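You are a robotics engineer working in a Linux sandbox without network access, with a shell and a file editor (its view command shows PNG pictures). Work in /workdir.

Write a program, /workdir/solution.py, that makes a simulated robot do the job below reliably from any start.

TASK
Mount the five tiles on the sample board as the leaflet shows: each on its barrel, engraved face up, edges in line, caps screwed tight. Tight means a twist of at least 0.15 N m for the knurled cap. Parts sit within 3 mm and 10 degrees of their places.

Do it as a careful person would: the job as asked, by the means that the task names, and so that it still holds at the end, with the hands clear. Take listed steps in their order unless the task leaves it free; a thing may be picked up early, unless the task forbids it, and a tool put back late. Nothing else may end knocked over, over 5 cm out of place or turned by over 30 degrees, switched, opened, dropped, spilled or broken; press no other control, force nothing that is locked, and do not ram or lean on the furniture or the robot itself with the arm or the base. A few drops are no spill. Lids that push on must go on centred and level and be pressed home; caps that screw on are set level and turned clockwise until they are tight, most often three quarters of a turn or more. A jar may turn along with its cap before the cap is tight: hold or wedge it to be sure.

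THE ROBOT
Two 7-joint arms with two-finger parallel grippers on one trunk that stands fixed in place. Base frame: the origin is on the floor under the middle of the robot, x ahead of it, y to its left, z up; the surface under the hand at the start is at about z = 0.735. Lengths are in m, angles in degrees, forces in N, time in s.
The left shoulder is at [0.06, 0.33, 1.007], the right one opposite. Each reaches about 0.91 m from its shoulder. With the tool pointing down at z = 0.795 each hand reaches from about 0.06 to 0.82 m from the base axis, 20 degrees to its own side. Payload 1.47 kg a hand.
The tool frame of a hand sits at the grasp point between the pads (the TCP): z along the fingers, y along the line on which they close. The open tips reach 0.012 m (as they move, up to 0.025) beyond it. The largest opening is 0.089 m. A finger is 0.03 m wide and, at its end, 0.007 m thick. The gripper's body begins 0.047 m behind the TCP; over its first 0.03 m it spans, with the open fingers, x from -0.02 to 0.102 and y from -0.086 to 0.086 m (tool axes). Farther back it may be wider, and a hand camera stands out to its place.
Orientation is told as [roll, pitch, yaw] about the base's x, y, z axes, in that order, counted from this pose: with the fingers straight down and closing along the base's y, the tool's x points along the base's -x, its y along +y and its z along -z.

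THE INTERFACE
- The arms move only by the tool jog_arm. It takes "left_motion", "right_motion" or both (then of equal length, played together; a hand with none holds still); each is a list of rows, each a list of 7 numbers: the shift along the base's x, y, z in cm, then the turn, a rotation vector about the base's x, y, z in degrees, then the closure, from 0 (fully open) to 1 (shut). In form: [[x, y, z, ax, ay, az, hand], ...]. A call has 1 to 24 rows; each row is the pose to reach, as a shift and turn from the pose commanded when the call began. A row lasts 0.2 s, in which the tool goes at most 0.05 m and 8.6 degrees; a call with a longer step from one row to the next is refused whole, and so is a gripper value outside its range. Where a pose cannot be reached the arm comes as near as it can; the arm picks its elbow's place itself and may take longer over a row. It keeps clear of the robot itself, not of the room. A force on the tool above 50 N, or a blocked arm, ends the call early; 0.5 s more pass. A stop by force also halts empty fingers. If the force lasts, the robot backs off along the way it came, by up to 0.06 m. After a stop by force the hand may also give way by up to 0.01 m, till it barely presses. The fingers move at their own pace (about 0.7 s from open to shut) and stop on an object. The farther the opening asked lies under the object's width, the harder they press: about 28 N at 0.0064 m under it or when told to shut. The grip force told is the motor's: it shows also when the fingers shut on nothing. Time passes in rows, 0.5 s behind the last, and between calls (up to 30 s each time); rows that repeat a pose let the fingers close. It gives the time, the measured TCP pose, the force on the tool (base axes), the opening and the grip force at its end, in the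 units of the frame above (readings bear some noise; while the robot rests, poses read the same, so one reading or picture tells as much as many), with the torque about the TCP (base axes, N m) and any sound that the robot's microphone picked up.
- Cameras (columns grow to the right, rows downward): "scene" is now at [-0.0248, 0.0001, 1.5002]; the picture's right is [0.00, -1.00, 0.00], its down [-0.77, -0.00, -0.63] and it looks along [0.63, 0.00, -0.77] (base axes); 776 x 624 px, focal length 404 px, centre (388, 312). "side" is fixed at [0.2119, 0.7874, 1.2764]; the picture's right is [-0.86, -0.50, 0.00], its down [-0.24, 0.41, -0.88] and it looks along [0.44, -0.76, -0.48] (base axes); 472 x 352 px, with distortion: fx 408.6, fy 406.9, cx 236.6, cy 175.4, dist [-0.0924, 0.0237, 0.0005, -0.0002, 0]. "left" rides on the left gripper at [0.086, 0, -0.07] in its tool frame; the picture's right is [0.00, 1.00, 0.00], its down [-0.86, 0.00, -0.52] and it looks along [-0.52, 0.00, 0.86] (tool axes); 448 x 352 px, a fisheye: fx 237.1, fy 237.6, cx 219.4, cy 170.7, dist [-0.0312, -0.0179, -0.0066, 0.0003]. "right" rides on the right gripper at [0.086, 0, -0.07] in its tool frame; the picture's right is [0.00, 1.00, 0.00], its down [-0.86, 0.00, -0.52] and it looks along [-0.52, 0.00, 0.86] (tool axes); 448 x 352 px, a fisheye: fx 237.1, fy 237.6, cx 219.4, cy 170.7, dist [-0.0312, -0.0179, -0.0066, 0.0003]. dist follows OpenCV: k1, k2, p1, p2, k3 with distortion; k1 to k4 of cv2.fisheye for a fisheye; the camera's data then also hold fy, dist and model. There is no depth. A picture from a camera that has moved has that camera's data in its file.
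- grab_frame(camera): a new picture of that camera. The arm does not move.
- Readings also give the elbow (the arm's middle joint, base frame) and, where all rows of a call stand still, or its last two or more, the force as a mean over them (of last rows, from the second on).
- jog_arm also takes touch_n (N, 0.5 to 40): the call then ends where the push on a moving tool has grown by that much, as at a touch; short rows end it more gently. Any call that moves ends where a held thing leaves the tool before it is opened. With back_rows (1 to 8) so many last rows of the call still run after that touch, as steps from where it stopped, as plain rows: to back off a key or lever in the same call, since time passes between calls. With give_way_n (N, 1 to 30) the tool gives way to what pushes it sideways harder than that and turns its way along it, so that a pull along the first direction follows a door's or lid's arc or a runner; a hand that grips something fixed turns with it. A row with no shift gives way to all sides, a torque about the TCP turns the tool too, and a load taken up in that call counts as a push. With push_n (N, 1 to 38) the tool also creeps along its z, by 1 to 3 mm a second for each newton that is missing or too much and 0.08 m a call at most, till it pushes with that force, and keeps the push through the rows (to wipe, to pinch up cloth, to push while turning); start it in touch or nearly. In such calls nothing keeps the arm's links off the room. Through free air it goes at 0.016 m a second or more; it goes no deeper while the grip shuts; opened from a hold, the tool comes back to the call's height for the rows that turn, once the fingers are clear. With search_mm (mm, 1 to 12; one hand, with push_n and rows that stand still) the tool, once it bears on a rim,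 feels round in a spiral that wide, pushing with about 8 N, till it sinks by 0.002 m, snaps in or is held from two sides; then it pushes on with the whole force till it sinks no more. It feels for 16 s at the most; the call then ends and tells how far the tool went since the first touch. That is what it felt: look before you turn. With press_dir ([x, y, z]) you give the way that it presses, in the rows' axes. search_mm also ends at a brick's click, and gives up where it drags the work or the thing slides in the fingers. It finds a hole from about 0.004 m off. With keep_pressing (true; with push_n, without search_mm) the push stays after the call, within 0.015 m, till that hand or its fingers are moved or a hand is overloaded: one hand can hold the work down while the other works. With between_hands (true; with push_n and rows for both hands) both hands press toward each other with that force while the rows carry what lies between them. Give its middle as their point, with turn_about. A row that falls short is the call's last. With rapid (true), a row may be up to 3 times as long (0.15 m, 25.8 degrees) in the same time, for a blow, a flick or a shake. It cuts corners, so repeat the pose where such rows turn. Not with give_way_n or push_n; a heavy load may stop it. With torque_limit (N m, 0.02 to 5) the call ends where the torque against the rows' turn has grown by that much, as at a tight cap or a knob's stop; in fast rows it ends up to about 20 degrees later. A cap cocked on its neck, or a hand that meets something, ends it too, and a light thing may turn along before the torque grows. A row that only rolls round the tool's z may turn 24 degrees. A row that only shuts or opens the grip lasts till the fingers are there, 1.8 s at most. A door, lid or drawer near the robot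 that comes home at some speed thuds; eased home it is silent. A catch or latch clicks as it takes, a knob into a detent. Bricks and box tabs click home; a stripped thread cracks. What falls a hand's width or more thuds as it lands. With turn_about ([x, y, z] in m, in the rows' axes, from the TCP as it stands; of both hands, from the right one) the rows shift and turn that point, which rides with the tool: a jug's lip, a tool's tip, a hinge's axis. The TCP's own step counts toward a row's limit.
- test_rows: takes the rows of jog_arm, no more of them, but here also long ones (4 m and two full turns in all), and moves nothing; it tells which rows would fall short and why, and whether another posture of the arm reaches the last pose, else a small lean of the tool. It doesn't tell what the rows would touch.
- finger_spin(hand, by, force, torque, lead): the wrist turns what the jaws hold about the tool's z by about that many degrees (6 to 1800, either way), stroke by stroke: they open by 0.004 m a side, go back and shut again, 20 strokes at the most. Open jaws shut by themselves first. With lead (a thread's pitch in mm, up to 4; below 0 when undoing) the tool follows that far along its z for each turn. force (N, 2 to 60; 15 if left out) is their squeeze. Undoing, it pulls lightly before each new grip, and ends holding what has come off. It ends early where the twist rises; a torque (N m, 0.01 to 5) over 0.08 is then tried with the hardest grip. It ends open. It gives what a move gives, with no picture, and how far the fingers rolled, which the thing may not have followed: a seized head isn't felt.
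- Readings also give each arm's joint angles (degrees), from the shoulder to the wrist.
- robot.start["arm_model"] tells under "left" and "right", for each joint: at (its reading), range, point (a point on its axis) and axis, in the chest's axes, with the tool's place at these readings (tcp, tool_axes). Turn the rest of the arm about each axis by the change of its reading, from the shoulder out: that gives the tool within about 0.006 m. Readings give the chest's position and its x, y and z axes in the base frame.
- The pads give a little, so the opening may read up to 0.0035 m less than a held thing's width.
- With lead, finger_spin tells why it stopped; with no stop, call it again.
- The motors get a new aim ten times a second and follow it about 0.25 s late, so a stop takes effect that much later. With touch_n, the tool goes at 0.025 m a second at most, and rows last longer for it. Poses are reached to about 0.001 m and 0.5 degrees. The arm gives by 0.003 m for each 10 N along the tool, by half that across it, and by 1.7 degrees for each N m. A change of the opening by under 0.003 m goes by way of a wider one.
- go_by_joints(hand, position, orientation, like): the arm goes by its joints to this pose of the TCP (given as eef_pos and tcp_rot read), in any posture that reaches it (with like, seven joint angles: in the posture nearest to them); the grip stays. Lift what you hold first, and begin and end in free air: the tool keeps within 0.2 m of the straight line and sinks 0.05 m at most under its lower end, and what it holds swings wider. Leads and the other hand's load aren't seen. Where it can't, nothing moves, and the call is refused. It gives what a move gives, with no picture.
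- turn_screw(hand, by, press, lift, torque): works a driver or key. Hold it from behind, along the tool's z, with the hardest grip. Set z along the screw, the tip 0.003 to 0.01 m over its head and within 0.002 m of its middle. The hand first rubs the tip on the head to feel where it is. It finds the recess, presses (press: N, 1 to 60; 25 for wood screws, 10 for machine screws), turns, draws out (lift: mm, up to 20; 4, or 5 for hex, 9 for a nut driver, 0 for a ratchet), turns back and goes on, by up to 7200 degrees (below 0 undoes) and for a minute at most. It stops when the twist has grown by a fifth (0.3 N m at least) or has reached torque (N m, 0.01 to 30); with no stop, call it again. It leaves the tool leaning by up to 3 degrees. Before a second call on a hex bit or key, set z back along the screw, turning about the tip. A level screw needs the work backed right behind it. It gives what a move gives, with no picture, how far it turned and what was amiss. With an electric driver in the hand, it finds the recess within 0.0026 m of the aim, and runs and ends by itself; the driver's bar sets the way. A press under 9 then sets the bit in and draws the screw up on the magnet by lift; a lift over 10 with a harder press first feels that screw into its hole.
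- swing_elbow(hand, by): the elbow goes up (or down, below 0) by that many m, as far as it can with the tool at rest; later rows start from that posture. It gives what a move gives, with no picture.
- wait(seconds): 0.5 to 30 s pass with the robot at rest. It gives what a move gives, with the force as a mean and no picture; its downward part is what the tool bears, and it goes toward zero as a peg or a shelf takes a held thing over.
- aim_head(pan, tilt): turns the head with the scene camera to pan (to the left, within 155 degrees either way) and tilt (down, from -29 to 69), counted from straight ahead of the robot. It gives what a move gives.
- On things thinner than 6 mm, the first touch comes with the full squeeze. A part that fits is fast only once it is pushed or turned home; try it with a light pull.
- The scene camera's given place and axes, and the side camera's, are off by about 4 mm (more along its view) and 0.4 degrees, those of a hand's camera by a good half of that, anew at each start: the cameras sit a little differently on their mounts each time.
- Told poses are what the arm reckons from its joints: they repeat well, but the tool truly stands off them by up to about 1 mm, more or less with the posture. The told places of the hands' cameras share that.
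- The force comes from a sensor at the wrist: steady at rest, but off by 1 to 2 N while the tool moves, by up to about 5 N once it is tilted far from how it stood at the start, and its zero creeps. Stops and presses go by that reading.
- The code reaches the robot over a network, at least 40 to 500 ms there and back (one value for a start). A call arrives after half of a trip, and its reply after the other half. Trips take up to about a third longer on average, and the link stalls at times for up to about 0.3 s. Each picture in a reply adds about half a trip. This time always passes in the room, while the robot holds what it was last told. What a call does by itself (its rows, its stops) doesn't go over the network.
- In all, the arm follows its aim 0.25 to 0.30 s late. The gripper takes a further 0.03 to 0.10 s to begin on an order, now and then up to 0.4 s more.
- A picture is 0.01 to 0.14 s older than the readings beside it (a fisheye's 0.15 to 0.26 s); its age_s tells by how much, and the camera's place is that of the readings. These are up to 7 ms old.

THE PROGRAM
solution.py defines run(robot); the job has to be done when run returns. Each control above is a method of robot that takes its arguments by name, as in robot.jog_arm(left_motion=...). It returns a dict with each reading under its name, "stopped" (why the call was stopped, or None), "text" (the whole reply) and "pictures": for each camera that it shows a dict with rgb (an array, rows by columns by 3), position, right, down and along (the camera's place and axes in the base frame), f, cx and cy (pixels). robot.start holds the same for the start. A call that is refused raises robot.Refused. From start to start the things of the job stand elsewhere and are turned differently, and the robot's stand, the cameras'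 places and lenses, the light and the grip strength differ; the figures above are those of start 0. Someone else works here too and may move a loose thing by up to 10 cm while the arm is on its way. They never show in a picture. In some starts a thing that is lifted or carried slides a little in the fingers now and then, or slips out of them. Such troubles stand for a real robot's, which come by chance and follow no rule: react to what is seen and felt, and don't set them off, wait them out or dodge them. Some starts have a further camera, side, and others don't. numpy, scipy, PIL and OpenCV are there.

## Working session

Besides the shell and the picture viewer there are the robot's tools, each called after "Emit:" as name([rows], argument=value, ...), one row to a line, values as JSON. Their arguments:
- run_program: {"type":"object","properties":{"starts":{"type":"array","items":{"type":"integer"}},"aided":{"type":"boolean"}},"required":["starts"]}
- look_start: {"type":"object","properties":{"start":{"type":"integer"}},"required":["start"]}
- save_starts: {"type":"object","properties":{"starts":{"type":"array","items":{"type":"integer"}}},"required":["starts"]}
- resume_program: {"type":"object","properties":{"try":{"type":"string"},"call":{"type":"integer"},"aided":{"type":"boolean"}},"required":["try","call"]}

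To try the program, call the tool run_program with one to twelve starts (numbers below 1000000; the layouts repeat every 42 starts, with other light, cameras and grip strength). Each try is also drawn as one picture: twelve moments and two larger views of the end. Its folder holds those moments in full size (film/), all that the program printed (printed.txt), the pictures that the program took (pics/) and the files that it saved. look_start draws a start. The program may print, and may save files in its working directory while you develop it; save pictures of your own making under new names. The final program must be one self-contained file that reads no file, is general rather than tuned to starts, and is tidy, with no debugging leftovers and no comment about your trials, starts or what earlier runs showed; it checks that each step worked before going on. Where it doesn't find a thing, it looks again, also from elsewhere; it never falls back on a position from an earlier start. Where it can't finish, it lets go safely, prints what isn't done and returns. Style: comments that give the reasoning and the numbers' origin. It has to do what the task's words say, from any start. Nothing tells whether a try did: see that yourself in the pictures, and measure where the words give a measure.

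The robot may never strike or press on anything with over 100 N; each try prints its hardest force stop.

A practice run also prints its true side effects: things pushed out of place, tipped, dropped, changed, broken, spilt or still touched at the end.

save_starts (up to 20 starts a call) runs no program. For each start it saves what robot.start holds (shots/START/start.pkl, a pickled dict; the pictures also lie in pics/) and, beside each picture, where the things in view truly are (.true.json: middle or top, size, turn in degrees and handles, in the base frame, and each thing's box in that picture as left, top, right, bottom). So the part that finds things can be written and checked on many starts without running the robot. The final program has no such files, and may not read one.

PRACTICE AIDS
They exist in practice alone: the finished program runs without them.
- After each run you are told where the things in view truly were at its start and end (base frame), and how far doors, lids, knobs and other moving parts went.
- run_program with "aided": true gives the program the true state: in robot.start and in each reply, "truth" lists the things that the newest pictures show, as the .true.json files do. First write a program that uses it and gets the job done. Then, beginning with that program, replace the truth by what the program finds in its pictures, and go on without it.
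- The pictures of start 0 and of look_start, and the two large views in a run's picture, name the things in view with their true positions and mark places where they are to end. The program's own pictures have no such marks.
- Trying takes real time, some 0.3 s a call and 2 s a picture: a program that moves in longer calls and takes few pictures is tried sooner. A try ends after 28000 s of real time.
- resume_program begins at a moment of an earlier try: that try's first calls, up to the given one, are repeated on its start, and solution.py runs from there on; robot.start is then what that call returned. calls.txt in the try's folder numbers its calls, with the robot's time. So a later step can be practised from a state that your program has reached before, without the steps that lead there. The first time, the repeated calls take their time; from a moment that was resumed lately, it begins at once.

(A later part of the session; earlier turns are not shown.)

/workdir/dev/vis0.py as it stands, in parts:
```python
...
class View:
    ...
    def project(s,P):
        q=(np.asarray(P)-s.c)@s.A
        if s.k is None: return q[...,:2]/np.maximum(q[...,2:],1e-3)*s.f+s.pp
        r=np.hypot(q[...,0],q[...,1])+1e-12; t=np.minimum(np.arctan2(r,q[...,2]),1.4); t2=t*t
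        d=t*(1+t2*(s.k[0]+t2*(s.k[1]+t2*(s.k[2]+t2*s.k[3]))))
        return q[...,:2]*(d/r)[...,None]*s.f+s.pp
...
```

View /workdir/v/m.png

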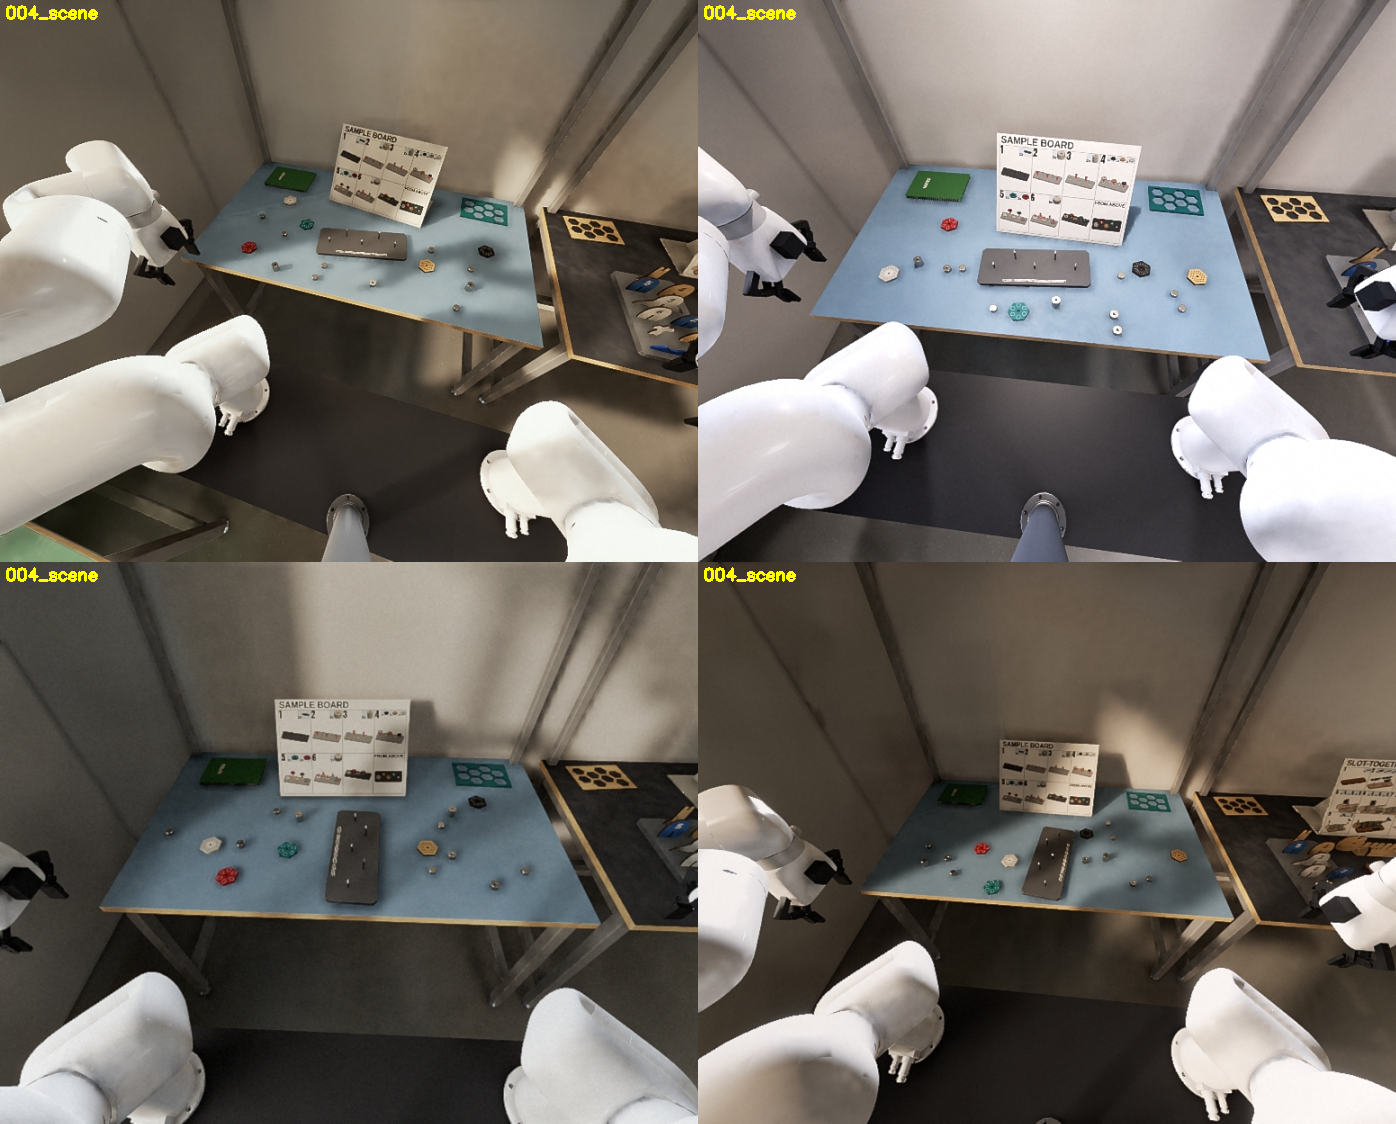

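Emit:
run_program(starts=[47,48,50,54,57,59,61,63,67,69,70,73], aided=true)

```text
start 47: the program ran to its end; ended at 80 s after 36 calls; force stops 0; side effects: none; picture: runs/012_start47/film.png
truly, at the start (base frame, m): grey sample board middle [0.589, 0.154, 0.763], turned -85.0 degrees; short barrel middle [0.552, 0.374, 0.742], turned 17.0 degrees; white tile middle [0.734, 0.173, 0.739], turned 95.0 degrees; tall barrel middle [0.47, 0.459, 0.749], turned 23.0 degrees; red tile middle [0.779, 0.428, 0.739], turned 134.0 degrees; short barrel middle [0.447, 0.059, 0.742], turned 66.0 degrees; beige tile middle [0.524, -0.288, 0.739], turned -104.0 degrees; tall barrel middle [0.71, -0.04, 0.749], turned 37.0 degrees; teal tile middle [0.621, 0.463, 0.739], turned 101.0 degrees; short barrel middle [0.601, -0.205, 0.742], turned -129.0 degrees; black tile middle [0.48, -0.095, 0.739], turned 39.0 degrees; knurled cap middle [0.621, 0.621, 0.742], turned 63.0 degrees; knurled cap middle [0.717, 0.249, 0.742], turned 13.0 degrees; knurled cap middle [0.783, 0.11, 0.742], turned -178.0 degrees; knurled cap middle [0.758, -0.17, 0.742], turned 90.0 degrees; knurled cap middle [0.698, -0.163, 0.742], turned 123.0 degrees
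truly, at the end (base frame, m): grey sample board middle [0.589, 0.154, 0.763], turned -85.0 degrees; short barrel middle [0.552, 0.374, 0.742], turned 17.0 degrees; white tile middle [0.734, 0.173, 0.739], turned 95.0 degrees; tall barrel middle [0.47, 0.459, 0.749], turned 23.0 degrees; red tile middle [0.779, 0.428, 0.739], turned 134.0 degrees; short barrel middle [0.447, 0.059, 0.742], turned 66.0 degrees; beige tile middle [0.524, -0.288, 0.739], turned -104.0 degrees; tall barrel middle [0.71, -0.04, 0.749], turned 37.0 degrees; teal tile middle [0.621, 0.463, 0.739], turned 101.0 degrees; short barrel middle [0.601, -0.205, 0.742], turned -129.0 degrees; black tile middle [0.48, -0.095, 0.739], turned 39.0 degrees; knurled cap middle [0.621, 0.621, 0.742], turned 63.0 degrees; knurled cap middle [0.717, 0.249, 0.742], turned 13.0 degrees; knurled cap middle [0.783, 0.11, 0.742], turned -178.0 degrees; knurled cap middle [0.758, -0.17, 0.742], turned 90.0 degrees; knurled cap middle [0.698, -0.163, 0.742], turned 123.0 degrees

start 48: the program ran to its end; ended at 59 s after 36 calls; force stops 0; side effects: none; picture: runs/012_start48/film.png
truly, at the start (base frame, m): grey sample board middle [0.55, 0.151, 0.763], turned -95.0 degrees; short barrel middle [0.77, 0.165, 0.742], turned -86.0 degrees; white tile middle [0.818, 0.447, 0.739], turned -177.0 degrees; tall barrel middle [0.505, 0.593, 0.749], turned 72.0 degrees; red tile middle [0.613, 0.405, 0.739], turned 72.0 degrees; short barrel middle [0.645, -0.228, 0.742], turned 120.0 degrees; beige tile middle [0.742, -0.289, 0.739], turned -51.0 degrees; tall barrel middle [0.48, -0.129, 0.749], turned 15.0 degrees; teal tile middle [0.445, 0.429, 0.739], turned 148.0 degrees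; short barrel middle [0.557, -0.161, 0.742], turned -114.0 degrees; black tile middle [0.804, -0.096, 0.739], turned -13.0 degrees; knurled cap middle [0.706, 0.289, 0.742], turned -14.0 degrees; knurled cap middle [0.736, 0.533, 0.742], turned -175.0 degrees; knurled cap middle [0.664, 0.066, 0.742], turned -43.0 degrees; knurled cap middle [0.567, -0.089, 0.742], turned 170.0 degrees; knurled cap middle [0.609, -0.101, 0.742], turned -83.0 degrees
truly, at the end (base frame, m): grey sample board middle [0.55, 0.151, 0.763], turned -95.0 degrees; short barrel middle [0.77, 0.165, 0.742], turned -86.0 degrees; white tile middle [0.818, 0.447, 0.739], turned -177.0 degrees; tall barrel middle [0.505, 0.593, 0.749], turned 72.0 degrees; red tile middle [0.613, 0.405, 0.739], turned 72.0 degrees; short barrel middle [0.645, -0.228, 0.742], turned 120.0 degrees; beige tile middle [0.742, -0.289, 0.739], turned -51.0 degrees; tall barrel middle [0.48, -0.129, 0.749], turned 15.0 degrees; teal tile middle [0.445, 0.429, 0.739], turned 148.0 degrees; short barrel middle [0.557, -0.161, 0.742], turned -114.0 degrees; black tile middle [0.804, -0.096, 0.739], turned -13.0 degrees; knurled cap middle [0.706, 0.289, 0.742], turned -14.0 degrees; knurled cap middle [0.736, 0.533, 0.742], turned -175.0 degrees; knurled cap middle [0.664, 0.066, 0.742], turned -43.0 degrees; knurled cap middle [0.567, -0.089, 0.742], turned 170.0 degrees; knurled cap middle [0.609, -0.101, 0.742], turned -83.0 degrees

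start 50: the program ran to its end; ended at 66 s after 36 calls; force stops 0; side effects: none; picture: runs/012_start50/film.png
truly, at the start (base frame, m): grey sample board middle [0.674, 0.119, 0.763], turned 92.0 degrees; short barrel middle [0.809, 0.537, 0.742], turned 41.0 degrees; white tile middle [0.591, 0.498, 0.739], turned -178.0 degrees; tall barrel middle [0.585, 0.367, 0.749], turned -134.0 degrees; red tile middle [0.753, 0.461, 0.739], turned -173.0 degrees; short barrel middle [0.618, -0.331, 0.742], turned -3.0 degrees; beige tile middle [0.63, -0.185, 0.739], turned 16.0 degrees; tall barrel middle [0.786, 0.061, 0.749], turned -48.0 degrees; teal tile middle [0.502, 0.414, 0.739], turned 44.0 degrees; short barrel middle [0.657, -0.267, 0.742], turned 158.0 degrees; black tile middle [0.758, -0.272, 0.739], turned 164.0 degrees; knurled cap middle [0.478, 0.543, 0.742], turned 43.0 degrees; knurled cap middle [0.643, 0.654, 0.742], turned 90.0 degrees; knurled cap middle [0.808, -0.14, 0.742], turned -16.0 degrees; knurled cap middle [0.525, 0.131, 0.742], turned 59.0 degrees; knurled cap middle [0.485, -0.073, 0.742], turned -174.0 degrees
truly, at the end (base frame, m): grey sample board middle [0.674, 0.119, 0.763], turned 92.0 degrees; short barrel middle [0.809, 0.537, 0.742], turned 41.0 degrees; white tile middle [0.591, 0.498, 0.739], turned -178.0 degrees; tall barrel middle [0.585, 0.367, 0.749], turned -134.0 degrees; red tile middle [0.753, 0.461, 0.739], turned -173.0 degrees; short barrel middle [0.618, -0.331, 0.742], turned -3.0 degrees; beige tile middle [0.63, -0.185, 0.739], turned 16.0 degrees; tall barrel middle [0.786, 0.061, 0.749], turned -48.0 degrees; teal tile middle [0.502, 0.414, 0.739], turned 44.0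 degrees; short barrel middle [0.657, -0.267, 0.742], turned 158.0 degrees; black tile middle [0.758, -0.272, 0.739], turned 164.0 degrees; knurled cap middle [0.478, 0.543, 0.742], turned 43.0 degrees; knurled cap middle [0.643, 0.654, 0.742], turned 90.0 degrees; knurled cap middle [0.808, -0.14, 0.742], turned -16.0 degrees; knurled cap middle [0.525, 0.131, 0.742], turned 59.0 degrees; knurled cap middle [0.485, -0.073, 0.742], turned -174.0 degrees

start 54: the program ran to its end; ended at 71 s after 38 calls; force stops 0; side effects: none; picture: runs/012_start54/film.png
truly, at the start (base frame, m): grey sample board middle [0.467, 0.081, 0.763], turned -163.0 degrees; short barrel middle [0.641, 0.53, 0.742], turned 156.0 degrees; white tile middle [0.459, 0.501, 0.739], turned -150.0 degrees; tall barrel middle [0.456, 0.382, 0.749], turned 93.0 degrees; red tile middle [0.573, 0.488, 0.739], turned -167.0 degrees; short barrel middle [0.556, -0.228, 0.742], turned -168.0 degrees; beige tile middle [0.535, -0.376, 0.739], turned -74.0 degrees; tall barrel middle [0.424, -0.116, 0.749], turned -21.0 degrees; teal tile middle [0.426, 0.259, 0.739], turned 149.0 degrees; short barrel middle [0.64, -0.179, 0.742], turned -160.0 degrees; black tile middle [0.523, -0.119, 0.739], turned -1.0 degrees; knurled cap middle [0.658, 0.253, 0.742], turned 102.0 degrees; knurled cap middle [0.353, 0.333, 0.742], turned 117.0 degrees; knurled cap middle [0.319, -0.197, 0.742], turned -90.0 degrees; knurled cap middle [0.341, -0.089, 0.742], turned -65.0 degrees; knurled cap middle [0.607, -0.083, 0.742], turned 17.0 degrees
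truly, at the end (base frame, m): grey sample board middle [0.467, 0.081, 0.763], turned -163.0 degrees; short barrel middle [0.641, 0.53, 0.742], turned 156.0 degrees; white tile middle [0.459, 0.501, 0.739], turned -150.0 degrees; tall barrel middle [0.456, 0.382, 0.749], turned 93.0 degrees; red tile middle [0.573, 0.488, 0.739], turned -167.0 degrees; short barrel middle [0.556, -0.228, 0.742], turned -168.0 degrees; beige tile middle [0.535, -0.376, 0.739], turned -74.0 degrees; tall barrel middle [0.424, -0.116, 0.749], turned -21.0 degrees; teal tile middle [0.426, 0.259, 0.739], turned 149.0 degrees; short barrel middle [0.64, -0.179, 0.742], turned -160.0 degrees; black tile middle [0.523, -0.119, 0.739], turned -1.0 degrees; knurled cap middle [0.658, 0.253, 0.742], turned 102.0 degrees; knurled cap middle [0.353, 0.333, 0.742], turned 117.0 degrees; knurled cap middle [0.319, -0.197, 0.742], turned -90.0 degrees; knurled cap middle [0.341, -0.089, 0.742], turned -65.0 degrees; knurled cap middle [0.607, -0.083, 0.742], turned 17.0 degrees

start 57: the program ran to its end; ended at 72 s after 37 calls; force stops 0; side effects: none; picture: runs/012_start57/film.png
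truly, at the start (base frame, m): grey sample board middle [0.679, 0.111, 0.763], turned -92.0 degrees; short barrel middle [0.614, 0.335, 0.742], turned -108.0 degrees; white tile middle [0.544, 0.206, 0.739], turned 33.0 degrees; tall barrel middle [0.62, 0.503, 0.749], turned -55.0 degrees; red tile middle [0.878, 0.337, 0.739], turned -57.0 degrees; short barrel middle [0.548, -0.128, 0.742], turned 97.0 degrees; beige tile middle [0.631, -0.436, 0.739], turned 47.0 degrees; tall barrel middle [0.539, 0.082, 0.749], turned -65.0 degrees; teal tile middle [0.484, 0.391, 0.739], turned 106.0 degrees; short barrel middle [0.657, -0.293, 0.742], turned -138.0 degrees; black tile middle [0.764, -0.311, 0.739], turned -76.0 degrees; knurled cap middle [0.665, 0.597, 0.742], turned -44.0 degrees; knurled cap middle [0.466, 0.295, 0.742], turned 73.0 degrees; knurled cap middle [0.595, -0.342, 0.742], turned 96.0 degrees; knurled cap middle [0.541, -0.211, 0.742], turned 8.0 degrees; knurled cap middle [0.599, -0.251, 0.742], turned -117.0 degrees
truly, at the end (base frame, m): grey sample board middle [0.679, 0.111, 0.763], turned -92.0 degrees; short barrel middle [0.614, 0.335, 0.742], turned -108.0 degrees; white tile middle [0.544, 0.206, 0.739], turned 33.0 degrees; tall barrel middle [0.62, 0.503, 0.749], turned -55.0 degrees; red tile middle [0.878, 0.337, 0.739], turned -57.0 degrees; short barrel middle [0.548, -0.128, 0.742], turned 97.0 degrees; beige tile middle [0.631, -0.436, 0.739], turned 47.0 degrees; tall barrel middle [0.539, 0.082, 0.749], turned -65.0 degrees; teal tile middle [0.484, 0.391, 0.739], turned 106.0 degrees; short barrel middle [0.657, -0.293, 0.742], turned -138.0 degrees; black tile middle [0.764, -0.311, 0.739], turned -76.0 degrees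; knurled cap middle [0.665, 0.597, 0.742], turned -44.0 degrees; knurled cap middle [0.466, 0.295, 0.742], turned 73.0 degrees; knurled cap middle [0.595, -0.342, 0.742], turned 96.0 degrees; knurled cap middle [0.541, -0.211, 0.742], turned 8.0 degrees; knurled cap middle [0.599, -0.251, 0.742], turned -117.0 degrees

start 59: the program ran to its end; ended at 71 s after 36 calls; force stops 0; side effects: none; picture: runs/012_start59/film.png
truly, at the start (base frame, m): grey sample board middle [0.503, 0.252, 0.763], turned 90.0 degrees; short barrel middle [0.648, 0.291, 0.742], turned 91.0 degrees; white tile middle [0.504, 0.483, 0.739], turned -139.0 degrees; tall barrel middle [0.603, 0.412, 0.749], turned 70.0 degrees; red tile middle [0.816, 0.434, 0.739], turned -75.0 degrees; short barrel middle [0.559, -0.157, 0.742], turned 110.0 degrees; beige tile middle [0.649, -0.144, 0.739], turned -51.0 degrees; tall barrel middle [0.708, 0.212, 0.749], turned -62.0 degrees; teal tile middle [0.484, 0.652, 0.739], turned -110.0 degrees; short barrel middle [0.503, -0.06, 0.742], turned 95.0 degrees; black tile middle [0.668, 0.001, 0.739], turned 154.0 degrees; knurled cap middle [0.636, 0.467, 0.742], turned 70.0 degrees; knurled cap middle [0.5, 0.573, 0.742], turned -140.0 degrees; knurled cap middle [0.579, -0.056, 0.742], turned 60.0 degrees; knurled cap middle [0.645, 0.093, 0.742], turned 179.0 degrees; knurled cap middle [0.476, -0.272, 0.742], turned 69.0 degrees
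truly, at the end (base frame, m): grey sample board middle [0.503, 0.252, 0.763], turned 90.0 degrees; short barrel middle [0.648, 0.291, 0.742], turned 91.0 degrees; white tile middle [0.504, 0.483, 0.739], turned -139.0 degrees; tall barrel middle [0.603, 0.412, 0.749], turned 70.0 degrees; red tile middle [0.816, 0.434, 0.739], turned -75.0 degrees; short barrel middle [0.559, -0.157, 0.742], turned 110.0 degrees; beige tile middle [0.649, -0.144, 0.739], turned -51.0 degrees; tall barrel middle [0.708, 0.212, 0.749], turned -62.0 degrees; teal tile middle [0.484, 0.652, 0.739], turned -110.0 degrees; short barrel middle [0.503, -0.06, 0.742], turned 95.0 degrees; black tile middle [0.668, 0.001, 0.739], turned 154.0 degrees; knurled cap middle [0.636, 0.467, 0.742], turned 70.0 degrees; knurled cap middle [0.5, 0.573, 0.742], turned -140.0 degrees; knurled cap middle [0.579, -0.056, 0.742], turned 60.0 degrees; knurled cap middle [0.645, 0.093, 0.742], turned 179.0 degrees; knurled cap middle [0.476, -0.272, 0.742], turned 69.0 degrees

start 61: the program ran to its end; ended at 80 s after 38 calls; force stops 0; side effects: none; picture: runs/012_start61/film.png
truly, at the start (base frame, m): grey sample board middle [0.442, 0.211, 0.763], turned 92.0 degrees; short barrel middle [0.602, 0.512, 0.742], turned 19.0 degrees; white tile middle [0.635, 0.116, 0.739], turned 31.0 degrees; tall barrel middle [0.612, 0.457, 0.749], turned -62.0 degrees; red tile middle [0.608, 0.354, 0.739], turned 18.0 degrees; short barrel middle [0.551, -0.161, 0.742], turned -86.0 degrees; beige tile middle [0.41, -0.161, 0.739], turned -85.0 degrees; tall barrel middle [0.45, -0.225, 0.749], turned -112.0 degrees; teal tile middle [0.468, 0.53, 0.739], turned -101.0 degrees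; short barrel middle [0.42, -0.007, 0.742], turned 144.0 degrees; black tile middle [0.665, -0.188, 0.739], turned 159.0 degrees; knurled cap middle [0.498, 0.683, 0.742], turned 126.0 degrees; knurled cap middle [0.42, 0.425, 0.742], turned -49.0 degrees; knurled cap middle [0.331, 0.111, 0.742], turned 124.0 degrees; knurled cap middle [0.603, -0.114, 0.742], turned 16.0 degrees; knurled cap middle [0.57, 0.013, 0.742], turned 99.0 degrees
truly, at the end (base frame, m): grey sample board middle [0.442, 0.211, 0.763], turned 92.0 degrees; short barrel middle [0.602, 0.512, 0.742], turned 19.0 degrees; white tile middle [0.635, 0.116, 0.739], turned 31.0 degrees; tall barrel middle [0.612, 0.457, 0.749], turned -62.0 degrees; red tile middle [0.608, 0.354, 0.739], turned 18.0 degrees; short barrel middle [0.551, -0.161, 0.742], turned -86.0 degrees; beige tile middle [0.41, -0.161, 0.739], turned -85.0 degrees; tall barrel middle [0.45, -0.225, 0.749], turned -112.0 degrees; teal tile middle [0.468, 0.53, 0.739], turned -101.0 degrees; short barrel middle [0.42, -0.007, 0.742], turned 144.0 degrees; black tile middle [0.665, -0.188, 0.739], turned 159.0 degrees; knurled cap middle [0.498, 0.683, 0.742], turned 126.0 degrees; knurled cap middle [0.42, 0.425, 0.742], turned -49.0 degrees; knurled cap middle [0.331, 0.111, 0.742], turned 124.0 degrees; knurled cap middle [0.603, -0.114, 0.742], turned 16.0 degrees; knurled cap middle [0.57, 0.013, 0.742], turned 99.0 degrees

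start 63: the program ran to its end; ended at 63 s after 35 calls; force stops 0; side effects: none; picture: runs/012_start63/film.png
truly, at the start (base frame, m): grey sample board middle [0.567, -0.098, 0.763], turned 91.0 degrees; short barrel middle [0.577, 0.329, 0.742], turned -178.0 degrees; white tile middle [0.559, 0.433, 0.739], turned -143.0 degrees; tall barrel middle [0.669, 0.087, 0.749], turned -126.0 degrees; red tile middle [0.565, 0.553, 0.739], turned -84.0 degrees; short barrel middle [0.546, -0.402, 0.742], turned 123.0 degrees; beige tile middle [0.709, -0.178, 0.739], turned -70.0 degrees; tall barrel middle [0.78, -0.344, 0.749], turned -159.0 degrees; teal tile middle [0.417, 0.0, 0.739], turned -171.0 degrees; short barrel middle [0.492, -0.376, 0.742], turned 34.0 degrees; black tile middle [0.715, -0.016, 0.739], turned 158.0 degrees; knurled cap middle [0.662, 0.269, 0.742], turned 34.0 degrees; knurled cap middle [0.493, 0.286, 0.742], turned 176.0 degrees; knurled cap middle [0.4, -0.285, 0.742], turned 58.0 degrees; knurled cap middle [0.346, -0.235, 0.742], turned 3.0 degrees; knurled cap middle [0.414, -0.093, 0.742], turned -44.0 degrees
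truly, at the end (base frame, m): grey sample board middle [0.567, -0.098, 0.763], turned 91.0 degrees; short barrel middle [0.577, 0.329, 0.742], turned -178.0 degrees; white tile middle [0.559, 0.433, 0.739], turned -143.0 degrees; tall barrel middle [0.669, 0.087, 0.749], turned -126.0 degrees; red tile middle [0.565, 0.553, 0.739], turned -84.0 degrees; short barrel middle [0.546, -0.402, 0.742], turned 123.0 degrees; beige tile middle [0.709, -0.178, 0.739], turned -70.0 degrees; tall barrel middle [0.78, -0.344, 0.749], turned -159.0 degrees; teal tile middle [0.417, 0.0, 0.739], turned -171.0 degrees; short barrel middle [0.492, -0.376, 0.742], turned 34.0 degrees; black tile middle [0.715, -0.016, 0.739], turned 158.0 degrees; knurled cap middle [0.662, 0.269, 0.742], turned 34.0 degrees; knurled cap middle [0.493, 0.286, 0.742], turned 176.0 degrees; knurled cap middle [0.4, -0.285, 0.742], turned 58.0 degrees; knurled cap middle [0.346, -0.235, 0.742], turned 3.0 degrees; knurled cap middle [0.414, -0.093, 0.742], turned -44.0 degrees

start 67: the program ran to its end; ended at 66 s after 37 calls; force stops 0; side effects: none; picture: runs/012_start67/film.png
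truly, at the start (base frame, m): grey sample board middle [0.649, 0.145, 0.763], turned -164.0 degrees; short barrel middle [0.609, 0.538, 0.742], turned -15.0 degrees; white tile middle [0.737, 0.703, 0.739], turned -107.0 degrees; tall barrel middle [0.569, 0.371, 0.749], turned -59.0 degrees; red tile middle [0.727, 0.456, 0.739], turned 96.0 degrees; short barrel middle [0.573, -0.121, 0.742], turned 56.0 degrees; beige tile middle [0.66, -0.162, 0.739], turned 29.0 degrees; tall barrel middle [0.796, -0.135, 0.749], turned 109.0 degrees; teal tile middle [0.528, 0.581, 0.739], turned 81.0 degrees; short barrel middle [0.523, -0.167, 0.742], turned -114.0 degrees; black tile middle [0.89, -0.237, 0.739], turned 170.0 degrees; knurled cap middle [0.734, 0.316, 0.742], turned -132.0 degrees; knurled cap middle [0.521, 0.326, 0.742], turned 54.0 degrees; knurled cap middle [0.803, -0.241, 0.742], turned 22.0 degrees; knurled cap middle [0.485, -0.029, 0.742], turned 57.0 degrees; knurled cap middle [0.546, -0.281, 0.742], turned -141.0 degrees
truly, at the end (base frame, m): grey sample board middle [0.649, 0.145, 0.763], turned -164.0 degrees; short barrel middle [0.609, 0.538, 0.742], turned -15.0 degrees; white tile middle [0.737, 0.703, 0.739], turned -107.0 degrees; tall barrel middle [0.569, 0.371, 0.749], turned -59.0 degrees; red tile middle [0.727, 0.456, 0.739], turned 96.0 degrees; short barrel middle [0.573, -0.121, 0.742], turned 56.0 degrees; beige tile middle [0.66, -0.162, 0.739], turned 29.0 degrees; tall barrel middle [0.796, -0.135, 0.749], turned 109.0 degrees; teal tile middle [0.528, 0.581, 0.739], turned 81.0 degrees; short barrel middle [0.523, -0.167, 0.742], turned -114.0 degrees; black tile middle [0.89, -0.237, 0.739], turned 170.0 degrees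; knurled cap middle [0.734, 0.316, 0.742], turned -132.0 degrees; knurled cap middle [0.521, 0.326, 0.742], turned 54.0 degrees; knurled cap middle [0.803, -0.241, 0.742], turned 22.0 degrees; knurled cap middle [0.485, -0.029, 0.742], turned 57.0 degrees; knurled cap middle [0.546, -0.281, 0.742], turned -141.0 degrees

start 69: the program ran to its end; ended at 67 s after 36 calls; force stops 0; side effects: none; picture: runs/012_start69/film.png
truly, at the start (base frame, m): grey sample board middle [0.605, 0.12, 0.763], turned 54.0 degrees; short barrel middle [0.696, 0.34, 0.742], turned -56.0 degrees; white tile middle [0.687, 0.507, 0.739], turned 149.0 degrees; tall barrel middle [0.536, 0.493, 0.749], turned -104.0 degrees; red tile middle [0.542, 0.385, 0.739], turned -103.0 degrees; short barrel middle [0.612, -0.238, 0.742], turned -118.0 degrees; beige tile middle [0.757, -0.4, 0.739], turned -147.0 degrees; tall barrel middle [0.602, -0.096, 0.749], turned -76.0 degrees; teal tile middle [0.57, 0.615, 0.739], turned -1.0 degrees; short barrel middle [0.529, -0.365, 0.742], turned 28.0 degrees; black tile middle [0.459, -0.228, 0.739], turned 119.0 degrees; knurled cap middle [0.47, 0.338, 0.742], turned -14.0 degrees; knurled cap middle [0.854, 0.333, 0.742], turned -150.0 degrees; knurled cap middle [0.416, -0.024, 0.742], turned 108.0 degrees; knurled cap middle [0.561, -0.177, 0.742], turned 69.0 degrees; knurled cap middle [0.612, -0.183, 0.742], turned -68.0 degrees
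truly, at the end (base frame, m): grey sample board middle [0.605, 0.12, 0.763], turned 54.0 degrees; short barrel middle [0.696, 0.34, 0.742], turned -56.0 degrees; white tile middle [0.687, 0.507, 0.739], turned 149.0 degrees; tall barrel middle [0.536, 0.493, 0.749], turned -104.0 degrees; red tile middle [0.542, 0.385, 0.739], turned -103.0 degrees; short barrel middle [0.612, -0.238, 0.742], turned -118.0 degrees; beige tile middle [0.757, -0.4, 0.739], turned -147.0 degrees; tall barrel middle [0.602, -0.096, 0.749], turned -76.0 degrees; teal tile middle [0.57, 0.615, 0.739], turned -1.0 degrees; short barrel middle [0.529, -0.365, 0.742], turned 28.0 degrees; black tile middle [0.459, -0.228, 0.739], turned 119.0 degrees; knurled cap middle [0.47, 0.338, 0.742], turned -14.0 degrees; knurled cap middle [0.854, 0.333, 0.742], turned -150.0 degrees; knurled cap middle [0.416, -0.024, 0.742], turned 108.0 degrees; knurled cap middle [0.561, -0.177, 0.742], turned 69.0 degrees; knurled cap middle [0.612, -0.183, 0.742], turned -68.0 degrees

start 70: the program ran to its end; ended at 64 s after 36 calls; force stops 0; side effects: none; picture: runs/012_start70/film.png
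truly, at the start (base frame, m): grey sample board middle [0.647, 0.063, 0.763], turned -6.0 degrees; short barrel middle [0.519, 0.522, 0.742], turned 122.0 degrees; white tile middle [0.789, 0.223, 0.739], turned 45.0 degrees; tall barrel middle [0.621, 0.233, 0.749], turned 49.0 degrees; red tile middle [0.762, 0.397, 0.739], turned 62.0 degrees; short barrel middle [0.7, -0.216, 0.742], turned -149.0 degrees; beige tile middle [0.702, -0.317, 0.739], turned 154.0 degrees; tall barrel middle [0.467, -0.231, 0.749], turned -33.0 degrees; teal tile middle [0.691, 0.205, 0.739], turned 80.0 degrees; short barrel middle [0.81, -0.135, 0.742], turned -74.0 degrees; black tile middle [0.613, -0.194, 0.739], turned 53.0 degrees; knurled cap middle [0.588, 0.487, 0.742], turned -149.0 degrees; knurled cap middle [0.632, 0.421, 0.742], turned 75.0 degrees; knurled cap middle [0.771, -0.417, 0.742], turned -67.0 degrees; knurled cap middle [0.512, -0.069, 0.742], turned 59.0 degrees; knurled cap middle [0.619, -0.111, 0.742], turned -23.0 degrees
truly, at the end (base frame, m): grey sample board middle [0.647, 0.063, 0.763], turned -6.0 degrees; short barrel middle [0.519, 0.522, 0.742], turned 122.0 degrees; white tile middle [0.789, 0.223, 0.739], turned 45.0 degrees; tall barrel middle [0.621, 0.233, 0.749], turned 49.0 degrees; red tile middle [0.762, 0.397, 0.739], turned 62.0 degrees; short barrel middle [0.7, -0.216, 0.742], turned -149.0 degrees; beige tile middle [0.702, -0.317, 0.739], turned 154.0 degrees; tall barrel middle [0.467, -0.231, 0.749], turned -33.0 degrees; teal tile middle [0.691, 0.205, 0.739], turned 80.0 degrees; short barrel middle [0.81, -0.135, 0.742], turned -74.0 degrees; black tile middle [0.613, -0.194, 0.739], turned 53.0 degrees; knurled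 cap middle [0.588, 0.487, 0.742], turned -149.0 degrees; knurled cap middle [0.632, 0.421, 0.742], turned 75.0 degrees; knurled cap middle [0.771, -0.417, 0.742], turned -67.0 degrees; knurled cap middle [0.512, -0.069, 0.742], turned 59.0 degrees; knurled cap middle [0.619, -0.111, 0.742], turned -23.0 degrees

start 73: the program ran to its end; ended at 80 s after 37 calls; force stops 0; side effects: none; picture: runs/012_start73/film.png
truly, at the start (base frame, m): grey sample board middle [0.594, 0.018, 0.763], turned 21.0 degrees; short barrel middle [0.534, 0.285, 0.742], turned 19.0 degrees; white tile middle [0.752, 0.297, 0.739], turned -10.0 degrees; tall barrel middle [0.595, 0.203, 0.749], turned 27.0 degrees; red tile middle [0.747, 0.408, 0.739], turned -120.0 degrees; short barrel middle [0.515, -0.416, 0.742], turned -149.0 degrees; beige tile middle [0.651, -0.19, 0.739], turned -155.0 degrees; tall barrel middle [0.736, -0.151, 0.749], turned -16.0 degrees; teal tile middle [0.682, 0.54, 0.739], turned -89.0 degrees; short barrel middle [0.877, -0.236, 0.742], turned 118.0 degrees; black tile middle [0.414, -0.355, 0.739], turned -138.0 degrees; knurled cap middle [0.607, 0.451, 0.742], turned -63.0 degrees; knurled cap middle [0.467, 0.221, 0.742], turned 52.0 degrees; knurled cap middle [0.514, -0.261, 0.742], turned -33.0 degrees; knurled cap middle [0.526, -0.183, 0.742], turned 141.0 degrees; knurled cap middle [0.777, -0.347, 0.742], turned 13.0 degrees
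truly, at the end (base frame, m): grey sample board middle [0.594, 0.018, 0.763], turned 21.0 degrees; short barrel middle [0.534, 0.285, 0.742], turned 19.0 degrees; white tile middle [0.752, 0.297, 0.739], turned -10.0 degrees; tall barrel middle [0.595, 0.203, 0.749], turned 27.0 degrees; red tile middle [0.747, 0.408, 0.739], turned -120.0 degrees; short barrel middle [0.515, -0.416, 0.742], turned -149.0 degrees; beige tile middle [0.651, -0.19, 0.739], turned -155.0 degrees; tall barrel middle [0.736, -0.151, 0.749], turned -16.0 degrees; teal tile middle [0.682, 0.54, 0.739], turned -89.0 degrees; short barrel middle [0.877, -0.236, 0.742], turned 118.0 degrees; black tile middle [0.414, -0.355, 0.739], turned -138.0 degrees; knurled cap middle [0.607, 0.451, 0.742], turned -63.0 degrees; knurled cap middle [0.467, 0.221, 0.742], turned 52.0 degrees; knurled cap middle [0.514, -0.261, 0.742], turned -33.0 degrees; knurled cap middle [0.526, -0.183, 0.742], turned 141.0 degrees; knurled cap middle [0.777, -0.347, 0.742], turned 13.0 degrees
```

```bash
cd /workdir; cat > dev/t2.py <<'E'
exec(open('/workdir/dev/lib0.py').read());exec(open('/workdir/dev/vis0.py').read())
import glob
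rows=[]
for f in sorted(glob.glob('/workdir/runs/01[12]_*/log.pkl')):
    T,L=pickle.load(open(f,'rb'))
    ims=[]
    for e in L:
        if isinstance(e.get('kind'),dict):
            v=View(e['pic']); t=e['kind']; uv=v.project(np.array(t['centre'])).astype(int)
            im=np.pad(e['pic']['rgb'],((50,50),(50,50),(0,0)))[uv[1]:uv[1]+100,uv[0]:uv[0]+100]
            ims.append(im)
    while len(ims)<10: ims.append(ims[0]*0)
    rows.append(np.hstack(ims))
m=np.hstack([np.vstack(rows[:8]),np.vstack(rows[8:16])])
cv2.imwrite('/workdir/v/m.png',m[...,::-1])
E
python3 dev/t2.py
```

```text
(no output)
```

View /workdir/v/m.png

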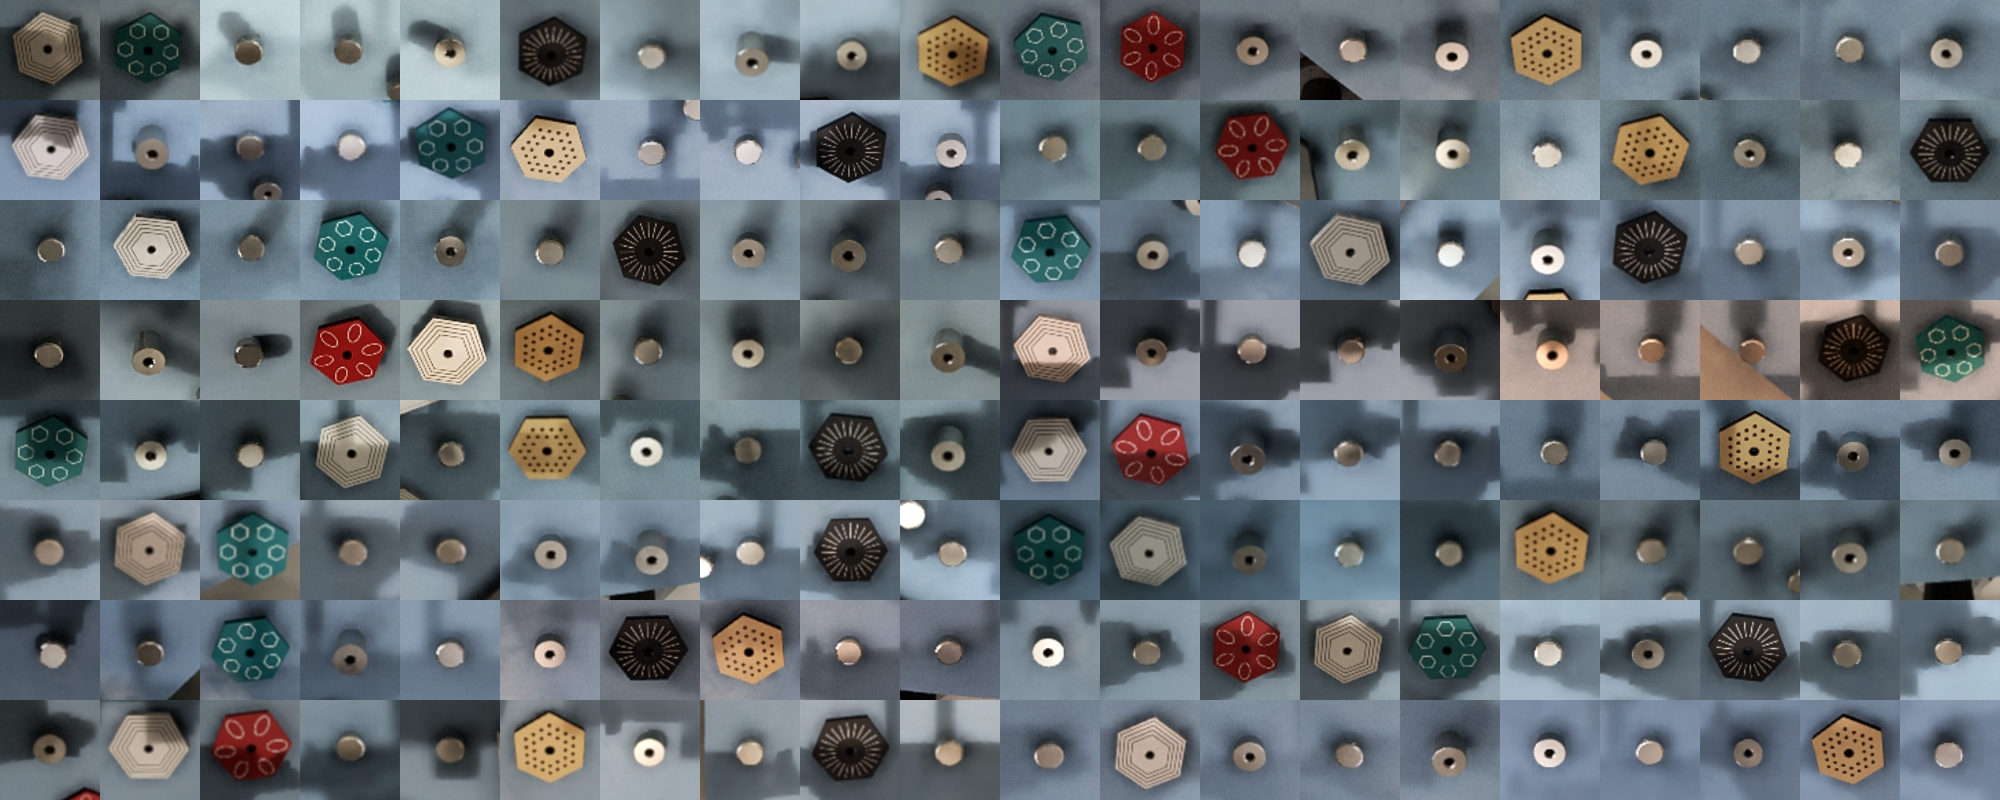

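```bash
cd /workdir; python3 - <<'E'
import cv2,numpy as np
g=lambda im:(255*(im/255.)**0.5).astype(np.uint8)
a=cv2.imread('runs/004_start0/pics/020_left.png')[185:330,50:390]
b=cv2.imread('runs/006_start0/pics/129_left.png')[170:315,50:390]
c=cv2.imread('runs/006_start0/pics/076_left.png')[150:295,50:390]
m=g(np.vstack([a,b,c])); cv2.imwrite('v/m.png',cv2.resize(m,None,fx=3.2,fy=3.2,interpolation=cv2.INTER_CUBIC))
E
```

```text
(no output)
```

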